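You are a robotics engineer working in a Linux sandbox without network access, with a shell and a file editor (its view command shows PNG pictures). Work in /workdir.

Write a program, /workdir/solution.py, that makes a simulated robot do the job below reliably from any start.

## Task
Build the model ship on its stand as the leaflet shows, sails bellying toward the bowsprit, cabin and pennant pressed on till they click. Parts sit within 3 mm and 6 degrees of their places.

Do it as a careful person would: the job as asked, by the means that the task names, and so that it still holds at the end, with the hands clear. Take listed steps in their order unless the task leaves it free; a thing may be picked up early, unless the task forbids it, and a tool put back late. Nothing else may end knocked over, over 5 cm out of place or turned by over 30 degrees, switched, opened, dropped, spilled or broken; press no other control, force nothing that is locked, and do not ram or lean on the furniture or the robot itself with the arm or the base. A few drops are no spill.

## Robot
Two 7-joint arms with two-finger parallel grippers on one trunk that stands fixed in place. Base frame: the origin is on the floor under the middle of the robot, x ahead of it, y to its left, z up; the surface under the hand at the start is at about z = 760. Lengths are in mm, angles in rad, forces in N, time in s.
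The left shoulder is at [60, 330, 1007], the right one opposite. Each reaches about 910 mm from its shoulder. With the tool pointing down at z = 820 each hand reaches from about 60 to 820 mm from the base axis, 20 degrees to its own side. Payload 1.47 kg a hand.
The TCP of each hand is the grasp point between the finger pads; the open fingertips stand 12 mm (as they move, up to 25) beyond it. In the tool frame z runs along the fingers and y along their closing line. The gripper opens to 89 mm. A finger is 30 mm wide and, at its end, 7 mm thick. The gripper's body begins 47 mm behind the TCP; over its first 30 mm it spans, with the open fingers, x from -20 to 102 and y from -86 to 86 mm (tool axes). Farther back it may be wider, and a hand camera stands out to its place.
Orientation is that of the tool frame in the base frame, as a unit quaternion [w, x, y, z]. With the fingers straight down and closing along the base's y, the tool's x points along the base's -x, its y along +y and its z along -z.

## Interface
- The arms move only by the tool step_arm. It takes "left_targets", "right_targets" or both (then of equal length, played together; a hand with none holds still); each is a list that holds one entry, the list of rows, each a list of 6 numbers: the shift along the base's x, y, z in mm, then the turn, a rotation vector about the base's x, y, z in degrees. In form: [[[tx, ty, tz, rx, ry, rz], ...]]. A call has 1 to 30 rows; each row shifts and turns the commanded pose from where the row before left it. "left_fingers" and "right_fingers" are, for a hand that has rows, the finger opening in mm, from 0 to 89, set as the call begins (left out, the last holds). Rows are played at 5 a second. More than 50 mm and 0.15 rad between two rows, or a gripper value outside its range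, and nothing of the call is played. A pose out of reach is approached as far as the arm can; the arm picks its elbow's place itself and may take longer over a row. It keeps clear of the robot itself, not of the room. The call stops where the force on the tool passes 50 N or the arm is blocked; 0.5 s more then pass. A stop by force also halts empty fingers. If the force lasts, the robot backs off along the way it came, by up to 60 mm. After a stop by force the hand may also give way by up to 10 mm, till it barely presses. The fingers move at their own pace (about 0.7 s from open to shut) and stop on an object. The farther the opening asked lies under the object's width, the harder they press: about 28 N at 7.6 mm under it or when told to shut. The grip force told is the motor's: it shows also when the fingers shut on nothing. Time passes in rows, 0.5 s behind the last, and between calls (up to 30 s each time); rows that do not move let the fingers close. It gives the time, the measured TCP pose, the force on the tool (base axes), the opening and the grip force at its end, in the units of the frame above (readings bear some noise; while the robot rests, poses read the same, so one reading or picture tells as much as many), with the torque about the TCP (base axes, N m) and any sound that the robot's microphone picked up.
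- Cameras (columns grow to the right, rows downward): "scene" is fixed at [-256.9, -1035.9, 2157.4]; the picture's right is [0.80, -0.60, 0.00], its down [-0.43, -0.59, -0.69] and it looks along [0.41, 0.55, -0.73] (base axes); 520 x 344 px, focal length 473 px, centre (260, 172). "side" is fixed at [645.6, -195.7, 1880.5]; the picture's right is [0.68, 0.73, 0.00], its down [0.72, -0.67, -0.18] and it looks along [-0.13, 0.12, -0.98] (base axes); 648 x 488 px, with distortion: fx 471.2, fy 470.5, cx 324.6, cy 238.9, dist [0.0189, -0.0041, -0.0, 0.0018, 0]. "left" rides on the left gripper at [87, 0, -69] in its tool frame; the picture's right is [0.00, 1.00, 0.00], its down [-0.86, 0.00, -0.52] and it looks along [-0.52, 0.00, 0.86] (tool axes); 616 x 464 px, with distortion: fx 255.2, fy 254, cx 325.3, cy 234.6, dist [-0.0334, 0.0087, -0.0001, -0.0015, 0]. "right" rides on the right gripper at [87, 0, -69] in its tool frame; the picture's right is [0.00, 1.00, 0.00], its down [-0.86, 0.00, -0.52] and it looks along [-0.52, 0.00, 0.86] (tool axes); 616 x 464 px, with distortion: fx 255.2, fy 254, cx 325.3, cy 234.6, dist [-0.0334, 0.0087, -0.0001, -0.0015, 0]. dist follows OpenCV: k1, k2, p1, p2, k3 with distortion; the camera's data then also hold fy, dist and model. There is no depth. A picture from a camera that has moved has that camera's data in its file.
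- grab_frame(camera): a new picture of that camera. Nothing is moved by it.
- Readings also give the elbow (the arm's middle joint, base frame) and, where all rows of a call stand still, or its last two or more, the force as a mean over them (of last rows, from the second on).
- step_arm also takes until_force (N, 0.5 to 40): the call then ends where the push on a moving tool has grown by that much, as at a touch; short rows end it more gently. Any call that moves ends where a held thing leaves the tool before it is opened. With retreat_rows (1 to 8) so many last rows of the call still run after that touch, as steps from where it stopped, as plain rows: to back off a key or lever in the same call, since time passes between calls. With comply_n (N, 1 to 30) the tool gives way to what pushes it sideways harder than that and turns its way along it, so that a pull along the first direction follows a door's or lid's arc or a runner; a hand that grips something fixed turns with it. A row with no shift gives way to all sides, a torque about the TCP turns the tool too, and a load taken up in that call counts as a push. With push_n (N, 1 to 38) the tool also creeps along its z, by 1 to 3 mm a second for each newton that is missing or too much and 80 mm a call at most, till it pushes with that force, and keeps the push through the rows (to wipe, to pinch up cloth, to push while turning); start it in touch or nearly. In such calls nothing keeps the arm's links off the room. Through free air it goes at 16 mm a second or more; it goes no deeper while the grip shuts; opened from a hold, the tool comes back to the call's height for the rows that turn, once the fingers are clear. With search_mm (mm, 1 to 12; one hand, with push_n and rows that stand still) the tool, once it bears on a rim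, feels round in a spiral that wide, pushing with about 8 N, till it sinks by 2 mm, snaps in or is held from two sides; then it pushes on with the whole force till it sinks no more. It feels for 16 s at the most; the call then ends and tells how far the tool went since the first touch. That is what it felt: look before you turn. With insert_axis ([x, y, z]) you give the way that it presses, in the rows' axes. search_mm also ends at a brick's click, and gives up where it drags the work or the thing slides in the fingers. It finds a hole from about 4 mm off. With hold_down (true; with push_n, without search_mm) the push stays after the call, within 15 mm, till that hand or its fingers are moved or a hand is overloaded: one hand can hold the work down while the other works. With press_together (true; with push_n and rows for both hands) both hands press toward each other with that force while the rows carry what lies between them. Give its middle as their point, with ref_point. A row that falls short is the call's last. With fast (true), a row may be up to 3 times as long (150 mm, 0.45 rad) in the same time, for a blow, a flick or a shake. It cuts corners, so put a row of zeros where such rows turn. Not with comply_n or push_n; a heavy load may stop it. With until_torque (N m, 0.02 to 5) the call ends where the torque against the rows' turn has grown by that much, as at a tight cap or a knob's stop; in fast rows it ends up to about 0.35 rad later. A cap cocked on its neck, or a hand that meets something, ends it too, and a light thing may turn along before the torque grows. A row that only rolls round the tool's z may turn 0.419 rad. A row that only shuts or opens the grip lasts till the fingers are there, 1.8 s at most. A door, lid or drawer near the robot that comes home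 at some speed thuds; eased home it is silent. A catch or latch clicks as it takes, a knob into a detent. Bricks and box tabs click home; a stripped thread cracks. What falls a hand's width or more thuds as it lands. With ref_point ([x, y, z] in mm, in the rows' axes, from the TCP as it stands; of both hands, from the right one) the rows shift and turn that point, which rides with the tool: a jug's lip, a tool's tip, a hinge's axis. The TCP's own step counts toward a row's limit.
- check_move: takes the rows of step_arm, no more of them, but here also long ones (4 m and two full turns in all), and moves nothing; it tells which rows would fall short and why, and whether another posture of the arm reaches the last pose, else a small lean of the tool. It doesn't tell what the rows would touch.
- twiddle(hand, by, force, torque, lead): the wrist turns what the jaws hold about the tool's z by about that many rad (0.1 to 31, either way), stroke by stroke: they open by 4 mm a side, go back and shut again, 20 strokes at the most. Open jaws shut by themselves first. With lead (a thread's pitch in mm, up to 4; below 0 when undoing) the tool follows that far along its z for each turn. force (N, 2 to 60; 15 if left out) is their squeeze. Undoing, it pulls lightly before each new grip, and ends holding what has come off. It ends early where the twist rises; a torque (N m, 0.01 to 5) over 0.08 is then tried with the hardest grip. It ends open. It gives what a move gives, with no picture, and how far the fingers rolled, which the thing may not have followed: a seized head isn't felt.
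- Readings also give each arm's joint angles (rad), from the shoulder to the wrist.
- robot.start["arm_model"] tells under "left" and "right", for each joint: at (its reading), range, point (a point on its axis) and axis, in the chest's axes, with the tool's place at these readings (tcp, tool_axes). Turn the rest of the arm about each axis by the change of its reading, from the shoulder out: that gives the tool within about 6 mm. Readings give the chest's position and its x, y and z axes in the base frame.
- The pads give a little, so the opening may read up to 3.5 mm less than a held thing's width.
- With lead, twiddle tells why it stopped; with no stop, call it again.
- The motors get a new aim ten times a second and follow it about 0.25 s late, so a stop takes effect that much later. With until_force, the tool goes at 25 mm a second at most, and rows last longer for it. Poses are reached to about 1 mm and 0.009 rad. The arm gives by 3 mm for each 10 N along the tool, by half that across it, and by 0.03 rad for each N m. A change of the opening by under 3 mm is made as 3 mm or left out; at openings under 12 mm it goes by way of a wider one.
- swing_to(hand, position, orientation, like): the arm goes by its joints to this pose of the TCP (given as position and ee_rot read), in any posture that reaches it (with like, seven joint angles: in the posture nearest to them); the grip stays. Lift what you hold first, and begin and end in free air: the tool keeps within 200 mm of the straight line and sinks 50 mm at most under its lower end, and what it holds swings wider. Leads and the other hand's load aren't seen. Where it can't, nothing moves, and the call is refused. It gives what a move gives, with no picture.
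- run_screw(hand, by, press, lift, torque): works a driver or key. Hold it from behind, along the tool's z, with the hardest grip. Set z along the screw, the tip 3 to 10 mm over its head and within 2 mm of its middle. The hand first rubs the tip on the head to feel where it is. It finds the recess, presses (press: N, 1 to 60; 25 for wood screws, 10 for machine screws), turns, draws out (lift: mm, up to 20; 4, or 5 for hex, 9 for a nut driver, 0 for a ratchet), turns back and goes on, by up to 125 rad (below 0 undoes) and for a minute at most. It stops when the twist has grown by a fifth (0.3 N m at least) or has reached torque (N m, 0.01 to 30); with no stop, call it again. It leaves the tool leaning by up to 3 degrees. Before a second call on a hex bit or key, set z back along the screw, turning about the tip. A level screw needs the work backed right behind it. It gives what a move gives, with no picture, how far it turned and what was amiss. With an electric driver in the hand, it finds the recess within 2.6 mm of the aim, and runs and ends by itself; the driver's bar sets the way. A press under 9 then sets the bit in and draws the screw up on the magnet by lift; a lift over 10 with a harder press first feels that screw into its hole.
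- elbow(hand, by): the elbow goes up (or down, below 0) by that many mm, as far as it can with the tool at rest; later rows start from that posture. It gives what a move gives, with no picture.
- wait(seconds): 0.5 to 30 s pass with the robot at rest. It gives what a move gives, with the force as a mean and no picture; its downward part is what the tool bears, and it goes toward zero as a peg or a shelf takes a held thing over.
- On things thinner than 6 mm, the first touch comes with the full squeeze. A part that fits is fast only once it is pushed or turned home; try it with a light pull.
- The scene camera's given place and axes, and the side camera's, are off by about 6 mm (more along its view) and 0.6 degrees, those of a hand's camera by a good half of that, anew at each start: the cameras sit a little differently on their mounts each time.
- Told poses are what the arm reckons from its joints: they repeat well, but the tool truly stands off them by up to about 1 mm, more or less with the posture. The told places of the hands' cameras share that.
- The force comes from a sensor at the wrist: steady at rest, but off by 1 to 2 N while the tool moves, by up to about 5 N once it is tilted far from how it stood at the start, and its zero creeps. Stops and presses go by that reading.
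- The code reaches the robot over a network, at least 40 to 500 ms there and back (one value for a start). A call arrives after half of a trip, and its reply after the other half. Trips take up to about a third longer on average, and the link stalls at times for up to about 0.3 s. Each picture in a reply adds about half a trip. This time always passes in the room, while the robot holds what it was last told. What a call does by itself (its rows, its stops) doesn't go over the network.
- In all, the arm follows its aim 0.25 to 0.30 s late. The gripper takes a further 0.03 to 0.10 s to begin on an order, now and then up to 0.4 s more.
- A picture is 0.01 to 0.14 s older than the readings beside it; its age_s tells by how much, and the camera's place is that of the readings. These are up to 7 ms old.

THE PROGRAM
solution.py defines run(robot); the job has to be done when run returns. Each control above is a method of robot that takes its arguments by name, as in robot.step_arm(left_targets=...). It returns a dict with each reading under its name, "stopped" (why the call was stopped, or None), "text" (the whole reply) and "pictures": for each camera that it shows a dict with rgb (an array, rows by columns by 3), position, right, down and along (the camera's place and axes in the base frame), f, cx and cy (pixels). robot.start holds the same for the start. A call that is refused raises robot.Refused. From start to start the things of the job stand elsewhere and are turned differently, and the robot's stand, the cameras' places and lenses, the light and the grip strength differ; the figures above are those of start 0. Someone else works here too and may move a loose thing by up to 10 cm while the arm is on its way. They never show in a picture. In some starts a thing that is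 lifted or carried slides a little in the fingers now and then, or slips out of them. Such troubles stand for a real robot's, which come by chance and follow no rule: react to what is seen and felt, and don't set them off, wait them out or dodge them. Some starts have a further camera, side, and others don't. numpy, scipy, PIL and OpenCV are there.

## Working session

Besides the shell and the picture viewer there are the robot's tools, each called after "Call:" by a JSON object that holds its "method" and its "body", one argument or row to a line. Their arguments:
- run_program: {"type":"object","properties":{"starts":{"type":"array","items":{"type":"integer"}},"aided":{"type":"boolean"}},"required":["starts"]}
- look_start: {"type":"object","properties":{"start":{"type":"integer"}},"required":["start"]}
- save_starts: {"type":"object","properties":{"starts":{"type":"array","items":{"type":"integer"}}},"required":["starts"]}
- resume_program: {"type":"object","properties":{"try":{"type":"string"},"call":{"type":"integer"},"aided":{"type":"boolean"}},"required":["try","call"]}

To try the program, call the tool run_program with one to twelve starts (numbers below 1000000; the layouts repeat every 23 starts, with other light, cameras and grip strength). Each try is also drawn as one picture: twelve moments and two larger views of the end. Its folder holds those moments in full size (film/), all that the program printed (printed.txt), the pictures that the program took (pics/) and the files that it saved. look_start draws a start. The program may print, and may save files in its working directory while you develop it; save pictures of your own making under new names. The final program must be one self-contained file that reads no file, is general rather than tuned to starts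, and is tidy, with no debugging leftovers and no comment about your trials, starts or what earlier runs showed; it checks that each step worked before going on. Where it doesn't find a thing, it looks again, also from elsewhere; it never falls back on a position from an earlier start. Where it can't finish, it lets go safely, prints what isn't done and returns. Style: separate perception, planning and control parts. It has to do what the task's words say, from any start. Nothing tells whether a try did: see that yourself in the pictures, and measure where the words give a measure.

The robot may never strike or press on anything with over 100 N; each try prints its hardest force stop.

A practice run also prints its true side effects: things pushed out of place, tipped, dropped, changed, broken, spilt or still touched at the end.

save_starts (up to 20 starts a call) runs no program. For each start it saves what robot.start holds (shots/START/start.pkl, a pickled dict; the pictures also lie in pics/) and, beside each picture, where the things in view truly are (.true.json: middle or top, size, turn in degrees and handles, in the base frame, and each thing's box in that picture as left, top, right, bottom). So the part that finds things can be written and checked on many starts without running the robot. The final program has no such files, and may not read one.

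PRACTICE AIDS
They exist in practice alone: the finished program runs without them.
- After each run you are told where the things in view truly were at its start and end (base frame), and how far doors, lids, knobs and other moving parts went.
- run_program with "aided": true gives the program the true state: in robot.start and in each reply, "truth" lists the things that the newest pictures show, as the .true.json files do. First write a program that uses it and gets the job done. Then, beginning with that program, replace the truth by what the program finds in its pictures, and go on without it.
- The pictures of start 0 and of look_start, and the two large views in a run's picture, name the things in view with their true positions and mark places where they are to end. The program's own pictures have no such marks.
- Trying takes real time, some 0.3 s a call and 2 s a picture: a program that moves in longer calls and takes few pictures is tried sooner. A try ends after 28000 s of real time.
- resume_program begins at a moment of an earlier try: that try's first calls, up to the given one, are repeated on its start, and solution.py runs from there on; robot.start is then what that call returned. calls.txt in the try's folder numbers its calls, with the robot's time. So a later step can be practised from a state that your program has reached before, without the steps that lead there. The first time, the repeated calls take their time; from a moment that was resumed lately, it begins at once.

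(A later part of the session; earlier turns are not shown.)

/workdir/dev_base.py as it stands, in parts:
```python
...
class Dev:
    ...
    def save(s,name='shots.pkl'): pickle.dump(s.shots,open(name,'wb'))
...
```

```bash
cd /workdir && python3 -c "
from PIL import Image
import glob
d='runs/027_start105/pics/'
names=['310_left','314_left','317_left','326_left','329_left','333_left','688_left','693_left','697_left']
W,H=616,464
im=Image.new('RGB',(W*3,H*3))
for i,n in enumerate(names): im.paste(Image.open(d+n+'.png').convert('RGB'),((i%3)*W,(i//3)*H))
im.save('v/a.png')
"; cat src/c_vision3.py
```

```text
def habits_of(name):
    """How a part may lie, the likeliest way first: as usual, tumbled, or tumbled onto the ship."""
    habit, frame = HABITS[name], turn(Z, -BRACE * (name in MAST_HOLES))
    tumbled = replace(habit, rests=[(face @ frame, 15) for face in FACES], heights=(TABLE - 3, BOARD + 12))
    if name == "hull":
        rolled = [(turn(X, roll), 9) for roll in range(0, 360, 30)]
        tumbled = replace(tumbled, colours=("brown", "red", "oak"), rests=rolled)
    return habit, tumbled, replace(tumbled, heights=(BOARD + 12, TABLE + KEEL + DECK + 12))


LEVEL = Slack((5, 5, 1.5), (0.3, 0.3, 5))
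LOOSE = Slack(6, 9)
LYING = Slack((5, 5, 0.2), (1, 1, 5))
SEATED = Slack(3, 3)
IN_HOLE = Slack(1.5, 4)
IN_HAND = Slack((3, 0.8, 3), (3, 6, 3), np.array([0, 0, 18.0]))
WIDE, NARROW = (9, 6, 4, 3, 2), (6, 4, 3, 2)
# The share of a part's outline that is borne out when it is surely found, and that under which it is not found.
SURE = {"stand": 0.6, "hull": 0.6, "cabin": 0.5, "bowsprit": 0.52, "pennant": 0.45, **dict.fromkeys(MAST_HOLES, 0.6)}
LIKELY = {name: share - 0.14 for name, share in SURE.items()}
# So many points of outline leave no doubt which way round a part lies.
PLENTY = 500


@dataclass
class Sighting:
    """A body fitted to views, the share of its outline that they bear out, and that outline's length."""
    body: Body = None
    share: float = 0.0
    count: int = 0

    def merit(self):
        return self.share * np.sqrt(self.count)


def best_of(sightings):
    return max(sightings, key=Sighting.merit, default=Sighting())


def examine(views, body, slack, known, spans=NARROW):
    """Fits a copy of a body to the views that show it."""
    body, corners = replace(body), body.shape.corners
    views = [view for view in views if view.covers(view.pixels(carry(body.seen_from(view), corners)), 10).any()]
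    return Sighting(body, *agreement(fit(views, {body: slack}, known, spans)))


def mistakes(body):
    """The poses that are easily taken for a body's own: slid along its axes, or turned about its bulk."""
    shape = body.shape
    changes = [shift(*side * axis * (3 + 0.12 * shape.half_size)) for axis in (X, Y, Z) for side in (1, -1)]
    changes += [turn(axis, angle) for axis in (X, Y, Z) for angle in (-90, -20, 20, 90, 180)]
    changes += [turn(Z, angle) for angle in (-135, -50, 50, 135)]
    return [body.pose @ shift(*shape.bulk) @ change @ shift(*-shape.bulk) for change in changes]


def wobbles(body):
    """The poses that a body may have rocked into: in the fingers if it is held, else on its foot."""
    pivot = carry(inverse(body.pose), IN_HAND.pivot) if body.hand else np.zeros(3)
    changes = [turn(axis, side * angle) for axis, angle in ((X, 4), (Y, 4), (Z, 7)) for side in (1, -1)]
    return [body.pose @ shift(*pivot) @ change @ shift(*-pivot) for change in changes]


def spins(body, angles=(12, 24, 36, 50, 70, 95, 130, 165)):
    """The poses that a round body may have spun into."""
    return [body.pose @ turn(Z, side * angle) for side in (1, -1) for angle in angles]


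def slips(body):
    """The poses that a held body may have slid or swung into."""
    poses = [motion(np.r_[x, 0, z, 0, np.radians(swing), 0], IN_HAND.pivot) @ body.pose
             for x, z, swing in itertools.product((-6, 0, 6), (-6, 0, 6, 12), (-32, -16, 0, 16, 32))]
    poses += [motion(np.radians(side * angle) * np.r_[0, 0, 0, axis], IN_HAND.pivot) @ body.pose for side in (1, -1)
              for axis, angles in ((Y, (45, 60, 75, 90)), (X, (10, 20)), (Z, (10, 20))) for angle in angles]
    return poses + spins(body, (15, 30, 45))


def polish(views, sighting, slack, known, rivals, gain=1.03):
    """The best sighting that is reached from this one by way of rival poses, each better by the gain."""
    for _ in range(4):
        rival = best_of(examine(views, replace(sighting.body, pose=pose), slack, known, (9, 5, 3))
                        for pose in rivals(sighting.body))
        rival = examine(views, rival.body, slack, known)
        if rival.merit() <= gain * sighting.merit():
            break
        sighting = rival
    return sighting


def identify(views, shape, habit, region, known):
    """The best sighting of a shape in a region."""
    slack = LOOSE if any(wobble for _, wobble in habit.rests) else LEVEL
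    guesses = search(views, shape, habit, region, known)
    return best_of(examine(views, Body(shape, pose), slack, known) for pose in guesses)


def around(point, reach):
    return point[:2] - reach, point[:2] + reach


def ground_map(views, colour, xs, ys, height):
    """For a grid on a level plane: whether any view shows this colour there."""
    spots = box(xs, ys, (height,))
    ground = [COLOURS.index(name) for name in (colour, "cloth", "wood", "white")]
    found = np.zeros(len(spots), bool)
    for view in views:
        points = carry(inverse(view.eye()), spots)
        pixels = view.pixels(points)
        shades = view.sample(pixels.reshape(len(xs), len(ys), 2)).reshape(-1, 1, 3) * view.camera.gain
        off = unlikeness(shades, ground)
        found |= view.covers(pixels, 5) & (points[:, 2] > 0) & (off[:, 0] <= off.min(1)) & (off[:, 0] < 25)
    return found.reshape(len(xs), len(ys))


def find_boards(views):
    """The two parts boards, the left one first."""
    grid, shape = 5, SHAPES["board"]
    xs, ys = np.arange(250, 900, grid), np.arange(-750, 700, grid)
    wood, cloth = ground_map(views, "wood", xs, ys, BOARD), ground_map(views, "cloth", xs, ys, TABLE)
    size = (shape.half_size[:2] * 2 / grid).astype(int)
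    inside, outside = (cv2.boxFilter(np.float32(wood) - cloth, -1, tuple(size + rim), normalize=False,
                                     borderType=cv2.BORDER_CONSTANT) for rim in (0, 8))
    score, boards = 2 * inside - outside, []
    for side in (1, -1):
        row, column = np.unravel_index(np.argmax(np.where(side * ys > 50, score, -np.inf)), score.shape)
        board = Body(shape, shift(xs[row], ys[column], TABLE) @ turn(Z, -90))
        fit(views, {board: Slack((15, 15, 0.1), (0.01, 0.01, 6))}, spans=(18, 12, 6, 3))
        boards.append(board)
    return boards


def find_leaflet(views, boards):
    """How far ahead the leaflet's foot is: where the cloth ends behind the gap between the boards."""
    x, y = np.mean([board.pose[:2, 3] for board in boards], 0)
    xs = np.arange(x + 110, x + 330, 2)
    cloth = ground_map(views, "cloth", xs, np.arange(y - 190, y + 160, 5), TABLE).mean(1) > 0.15
    return xs[np.argmax(np.convolve(~cloth, np.ones(25), "valid"))]


def obstacle(*clouds):
    return Shape([Piece("obstacle", "white", cloud, 0) for cloud in clouds])


def clutter(side, nudge):
    """The room taken on one side of the leaflet by the cards and baskets, the crates, and the plates."""
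    baskets = [(-80, 610 + nudge), (-25, 420 + nudge), (75, 280 + nudge),
               (185, 215), (300, 215), (300, 900), (-80, 900)]
    crates = [(90, 620), (255, 320), (255, 1200), (20, 1200), (20, 740)]
    plates = [(-320, 640), (-80, 640), (-80, 1100), (-320, 1100)]
    return [np.array([(x, side * y, z) for x, y in outline for z in (0, height)], float)
            for outline, height in ((baskets, 105), (crates, 500), (plates, 30))]


TABLE_TOP = obstacle(box((250, 1300), 1200, (TABLE - 200, TABLE)))
# What stands on the left and on the right board, in their frames.
CHOCKS = obstacle(*[box(10, 10, (0, 23)) + place for place in box((-55, 15), (27, 93), (0,))])
RACK = obstacle(box((-130, 90), (-12, 32), (0, 29)))
# What stands behind and beside the boards, about the middle of the leaflet's foot.
LEAFLET = obstacle(np.vstack([box((0, 300), 225, (0,)), box((135, 300), 225, (265,))]))
BACKDROP = obstacle(LEAFLET.corners, box((255, 600), 700, (0, 700)), *clutter(1, 0), *clutter(-1, 55))
WHOLE_TABLE = ((280, -800), (900, 700))
SEARCH_ORDER = ("stand", "hull", "tall mast", "middle mast", "short mast", "cabin", "bowsprit", "pennant")


class Scene:
    """What is believed about the room, and how views bring that up to date.

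    parts holds the parts whose poses are known and lost the last known places of the others.
    built lists the parts of the ship so far; they move along with the stand. fixtures holds the table, the two
    boards and then all else that stays where it is. front, back and centre tell where the work space lies.
    """

    def __init__(self):
        self.parts, self.lost, self.built = {}, {}, []
        self.boards, self.leaflet, self.fixtures = [], None, [Body(TABLE_TOP, np.eye(4))]
        self.front = self.back = self.centre = 0.0

    # ---- what is known

    def others(self, *names):
        return [body for name, body in self.parts.items() if name not in names]

    def resting(self, *but):
        return [body for body in self.others(*but) if not body.hand]

    def loose(self, *but):
        """The names of the parts that lie about."""
        return [name for name, body in self.parts.items() if not body.hand and name not in (*self.built, *but)]

    def load(self, hand):
        """The name of the part that a hand holds, if any."""
        return next((name for name, body in self.parts.items() if body.hand == hand), None)

    def middle(self, name):
        return carry(self.parts[name].pose, SHAPES[name].centre) if name in self.parts else self.lost[name]

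    def seat(self, name):
        return self.parts[BASES[name]].pose @ SEATS[name]

    def ground(self, points):
        """The height of the board or table under each point."""
        top = around(np.zeros(2), SHAPES["board"].half_size[:2])
        over = [within(carry(inverse(board.pose), points), top) for board in self.boards]
        return np.where(np.any(over, 0), BOARD, TABLE)

    def ship(self, *but):
        """The built parts as one rigid body."""
        pose = self.parts["stand"].pose
        return Body(Shape([replace(piece, points=carry(inverse(pose) @ self.parts[name].pose, piece.points))
                           for name in self.built if name not in but for piece in SHAPES[name].pieces]), pose)

    def riders(self, name):
        return [other for other in self.built if BASES.get(other) == name]

    def askew(self, name):
        """By how many degrees a built part leans or is turned in its place."""
        return gap_between(self.seat(name), self.parts[name].pose)[1] if name in BASES else 0

    def move(self, name, pose):
        """Moves a part and all that is built onto it."""
        for rider in self.riders(name):
            self.move(rider, pose @ inverse(self.parts[name].pose) @ self.parts[rider].pose)
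        self.parts[name].pose = pose

    def unbuild(self, name):
        """A part no longer counts as built, and what sat on it is lost."""
        if name in self.built:
            self.built.remove(name)
        for rider in self.riders(name):
            self.lose(rider)

    def lose(self, name, place=None):
        self.lost[name] = self.middle(name) if place is None else place
        self.unbuild(name)
        self.parts.pop(name, None)

    @contextmanager
    def supposing(self, poses):
        """Lets parts rest at other poses for a while."""
        actual = self.parts
        self.parts = {**actual, **{name: Body(SHAPES[name], pose) for name, pose in poses.items()}}
        try:
            yield
        finally:
            self.parts = actual

    # ---- what views tell

    def furnish(self, boards, back):
        self.boards, self.back = boards, back
        self.front = min(carry(board.pose, board.shape.corners)[:, 0].min() for board in boards)
        self.centre = np.mean([board.pose[1, 3] for board in boards])
        self.leaflet = Body(LEAFLET, shift(back, self.centre - 8, TABLE))
        self.fixtures += boards + [Body(CHOCKS, boards[0].pose), Body(RACK, boards[1].pose),
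                                   Body(BACKDROP, self.leaflet.pose)]

    def survey(self, views):
        """Finds the boards, the leaflet and the parts, and with them how the cameras sit. Gives the parts in doubt."""
        boards = find_boards(views)
        self.furnish(boards, find_leaflet(views, boards))
        for name in SEARCH_ORDER:
            if not self.locate(name, views, WHOLE_TABLE):
                self.lose(name, boards[name in MAST_HOLES].pose[:3, 3])
        slacks = {body: LEVEL if lean(body.pose) < 1 else LOOSE for body in self.others()}
        outlines = fit(views, slacks, spans=(3, 2, 2), calibrate=True)
        return [name for name in SEARCH_ORDER if agreement(outlines_of(self.parts.get(name), outlines))[0] < SURE[name]]

    def grounded(self, sighting, views, known):
        """Sets a sighted part on the ground, and level if it is nearly so, as far as the views allow that."""
        body, rivals = sighting.body, []
        if body and lean(body.pose) < 25:
            middle = carry(body.pose, body.shape.centre)
            pose = turn(Z, heading(body.pose))
            pose[:3, 3] = np.r_[(middle - carry(pose, body.shape.centre))[:2], self.ground(middle)]
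            rivals.append((pose, LEVEL, 10, 0.05))
        if body and sighting.count < PLENTY:
            corners = carry(body.pose, body.shape.corners)
            rivals.append((shift(z=self.ground(corners).min() - corners[:, 2].min()) @ body.pose, LYING, 4.5, 0.2))
        for pose, slack, reach, loss in rivals:
            if abs(pose[2, 3] - body.pose[2, 3]) < reach:
                rival = examine(views, Body(body.shape, pose), slack, known)
                if rival.share > sighting.share - loss:
                    return best_of([rival, replace(sighting, body=rival.body)])
        return sighting

    def sight(self, name, views, region=None):
        """The best sighting of a resting part: where it was or, if that is not sure, within a region."""
        known, best = self.others(name) + [self.leaflet], Sighting()

        def better(sighting):
            if sighting.body and (sighting.share < SURE[name] or sighting.count < PLENTY):
                sighting = polish(views, sighting, LOOSE, known, mistakes)
            return best_of([best, self.grounded(sighting, views, known)])

        if name in self.parts:
            best = better(examine(views, self.parts[name], LOOSE, known, WIDE))
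        for habit in habits_of(name):
            if best.share < SURE[name]:
                best = better(identify(views, SHAPES[name], habit, region or around(self.middle(name), 150), known))
        return best

    def accept(self, name, sighting, needed=LIKELY):
        """Takes a sighting for true if enough of it is borne out; tells whether it did."""
        if sighting.share > needed[name]:
            self.parts[name] = sighting.body
            self.lost.pop(name, None)
        return sighting.share > needed[name]

    def locate(self, name, views, region=None, needed=LIKELY):
        return self.accept(name, self.sight(name, views, region), needed)

    def locate_ship(self, views):
        """Measures the ship; if it is not where it was, searches round there. Tells whether it is found."""
        ship, known = self.ship(), self.others(*self.built) + [self.leaflet]
        ship.pose = shift(*ship.pose[:2, 3], TABLE) @ turn(Z, heading(ship.pose))
        best = examine(views, ship, LEVEL, known, WIDE)
        if best.share < SURE["stand"]:
            habit = replace(HABITS["stand"], colours=("oak", "white") if "hull" in self.built else ("brass",))
            best = best_of([best, identify(views, ship.shape, habit, around(ship.pose[:3, 3], 150), known)])
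        if best.share > LIKELY["stand"]:
            self.move("stand", best.body.pose)
        for name in MAST_HOLES:
            if name in self.built:
                self.review_mast(name, views)
        return best.share > LIKELY["stand"]

    def review_mast(self, name, views):
        """Notices if a built mast has come to stand otherwise in its hole."""
        mast, known = self.parts[name], self.others(name)
        believed, slack = examine(views, mast, Slack(1, 0.3), known), replace(IN_HOLE, pivot=mast.pose[:3, 3])
        if believed.count > 150 and believed.share < SURE[name] + 0.1:
            best = polish(views, believed, slack, known, wobbles)
            if best.share > SURE[name] - 0.05 and best.merit() > 1.12 * believed.merit():
                self.move(name, best.body.pose)

    def review(self, name, views):
        """Brings the loose parts next to a part up to date, as far as the views show them."""
        for other in self.loose(name):
            if np.linalg.norm(self.middle(other) - self.middle(name)) < SHAPES[name].radius + SHAPES[other].radius + 50:
                if examine(views, self.parts[other], SEATED, self.others(other), (2,)).count > 120:
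                    self.locate(other, views, needed=SURE)

    def track(self, name, views):
        """Measures how a held part sits in the fingers; tells whether it has slid or swung there."""
        part, known = self.parts[name], self.others(name)
        believed = examine(views, part, Slack(0.1, 0.1), known, (2,))
        best = polish(views, examine(views, part, IN_HAND, known, WIDE), IN_HAND, known, wobbles, 1.05)
        if best.share < SURE[name]:
            best = polish(views[-1:], examine(views[-1:], best.body, IN_HAND, known), IN_HAND, known, slips, 1.15)
            best = polish(views, examine(views, best.body, IN_HAND, known), IN_HAND, known, wobbles, 1.05)
        return self.accept(name, best) and best.merit() > 1.2 * believed.merit()

    def measure(self, views, slacks, spans):
        """Fits the named parts, each by itself, along with the rest of the ship. Gives their sightings."""
        ship, bodies = self.ship(*slacks), {name: replace(self.parts[name]) for name in slacks}
        outlines = fit(views, {ship: LEVEL, **{bodies[name]: slack for name, slack in slacks.items()}},
                       self.others(*slacks, *self.built), spans)
        sightings = {name: Sighting(body, *agreement(outlines_of(body, outlines)))
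                     for name, body in {**bodies, "ship": ship}.items()}
        if sightings.pop("ship").share > LIKELY["stand"]:
            self.move("stand", ship.pose)
        return sightings

    def align(self, name, views):
        """Measures a held part and what it goes onto in the same views."""
        slacks = {name: IN_HAND, **({"tall mast": SEATED} if name == "pennant" else {})}
        for other, sighting in self.measure(views, slacks, NARROW).items():
            self.accept(other, sighting)

    def judge(self, name, views):
        """How a built part sits: True if on its seat, False if not, None if the views do not tell.

        The pennant is measured along with its mast, and counts as on its seat however it is spun.
        """
        slacks, known, spun = {name: SEATED}, self.others(name), name == "pennant"
        if spun:
            slacks["tall mast"] = SEATED
            believed = examine(views, self.parts[name], SEATED, known)
            self.parts[name] = polish(views, believed, SEATED, known, spins, 1.06).body
        found = self.measure(views, slacks, WIDE)
        if min(sighting.share - LIKELY[other] for other, sighting in found.items()) < 0:
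            return None
        self.parts.update({other: sighting.body for other, sighting in found.items()})
        pose = self.parts[name].pose
        seat = self.seat(name) @ turn(Z, spun * heading(inverse(self.seat(name)) @ pose))
        seated = close(seat, pose, 6 if spun else 3.5, 12 if spun or name in MAST_HOLES else 6)
        if seated and name not in MAST_HOLES:
            self.parts[name].pose = seat
        return seated
```

View /workdir/v/a.png

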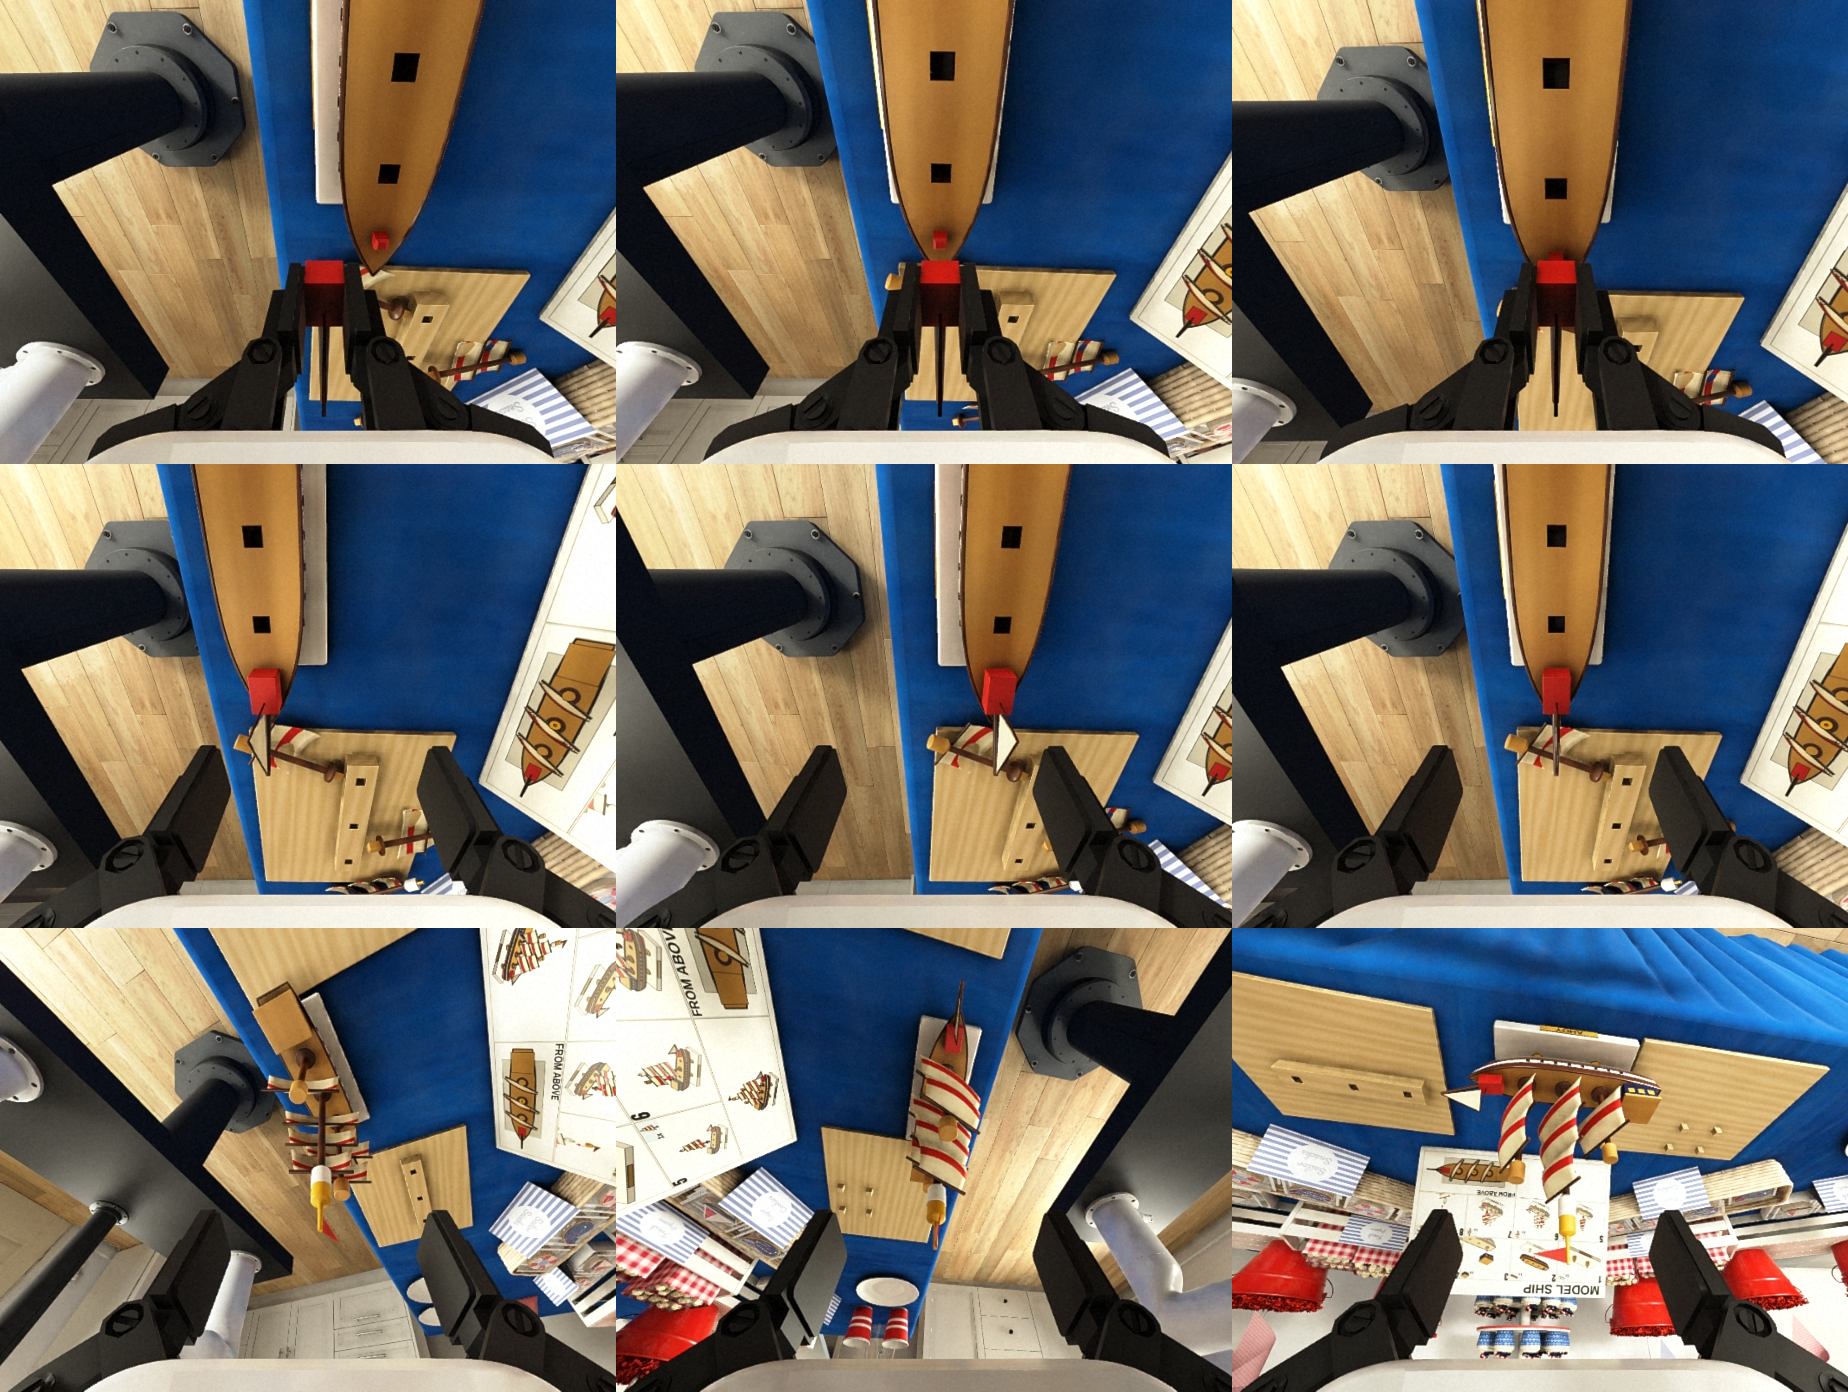

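```bash
cd /workdir && python3 -c "
from PIL import Image, ImageDraw
import glob
d='runs/027_start105/pics/'
names=['409_left','429_left','443_left','451_left','478_left','484_left','501_left','568_left','585_left','623_left','644_left','658_left']
W,H=616,464
im=Image.new('RGB',(W*3,H*4))
for i,n in enumerate(names):
    p=Image.open(d+n+'.png').convert('RGB'); ImageDraw.Draw(p).text((5,5),n,fill=(255,0,0)); im.paste(p,((i%3)*W,(i//3)*H))
im.save('v/a.png')
"; ls runs/027_start105/film; cat runs/027_start105/pics/697_left.json | head -40
```

```text
00_0s.png
01_68s.png
02_91s.png
03_143s.png
04_178s.png
05_250s.png
06_314s.png
07_439s.png
08_587s.png
09_812s.png
10_954s.png
11_1082s.png
{"position": [335.3, 53.9, 1119.0], "right": [-0.1284, 0.9917, 0.002], "down": [0.596, 0.0755, 0.7994], "along": [0.7927, 0.1037, -0.6007], "f": 255.2, "cx": 325.3, "cy": 234.6, "fy": 254.0, "dist": [-0.0334, 0.0087, -0.0001, -0.0015, 0], "model": "radial", "age_s": 0.082}
```

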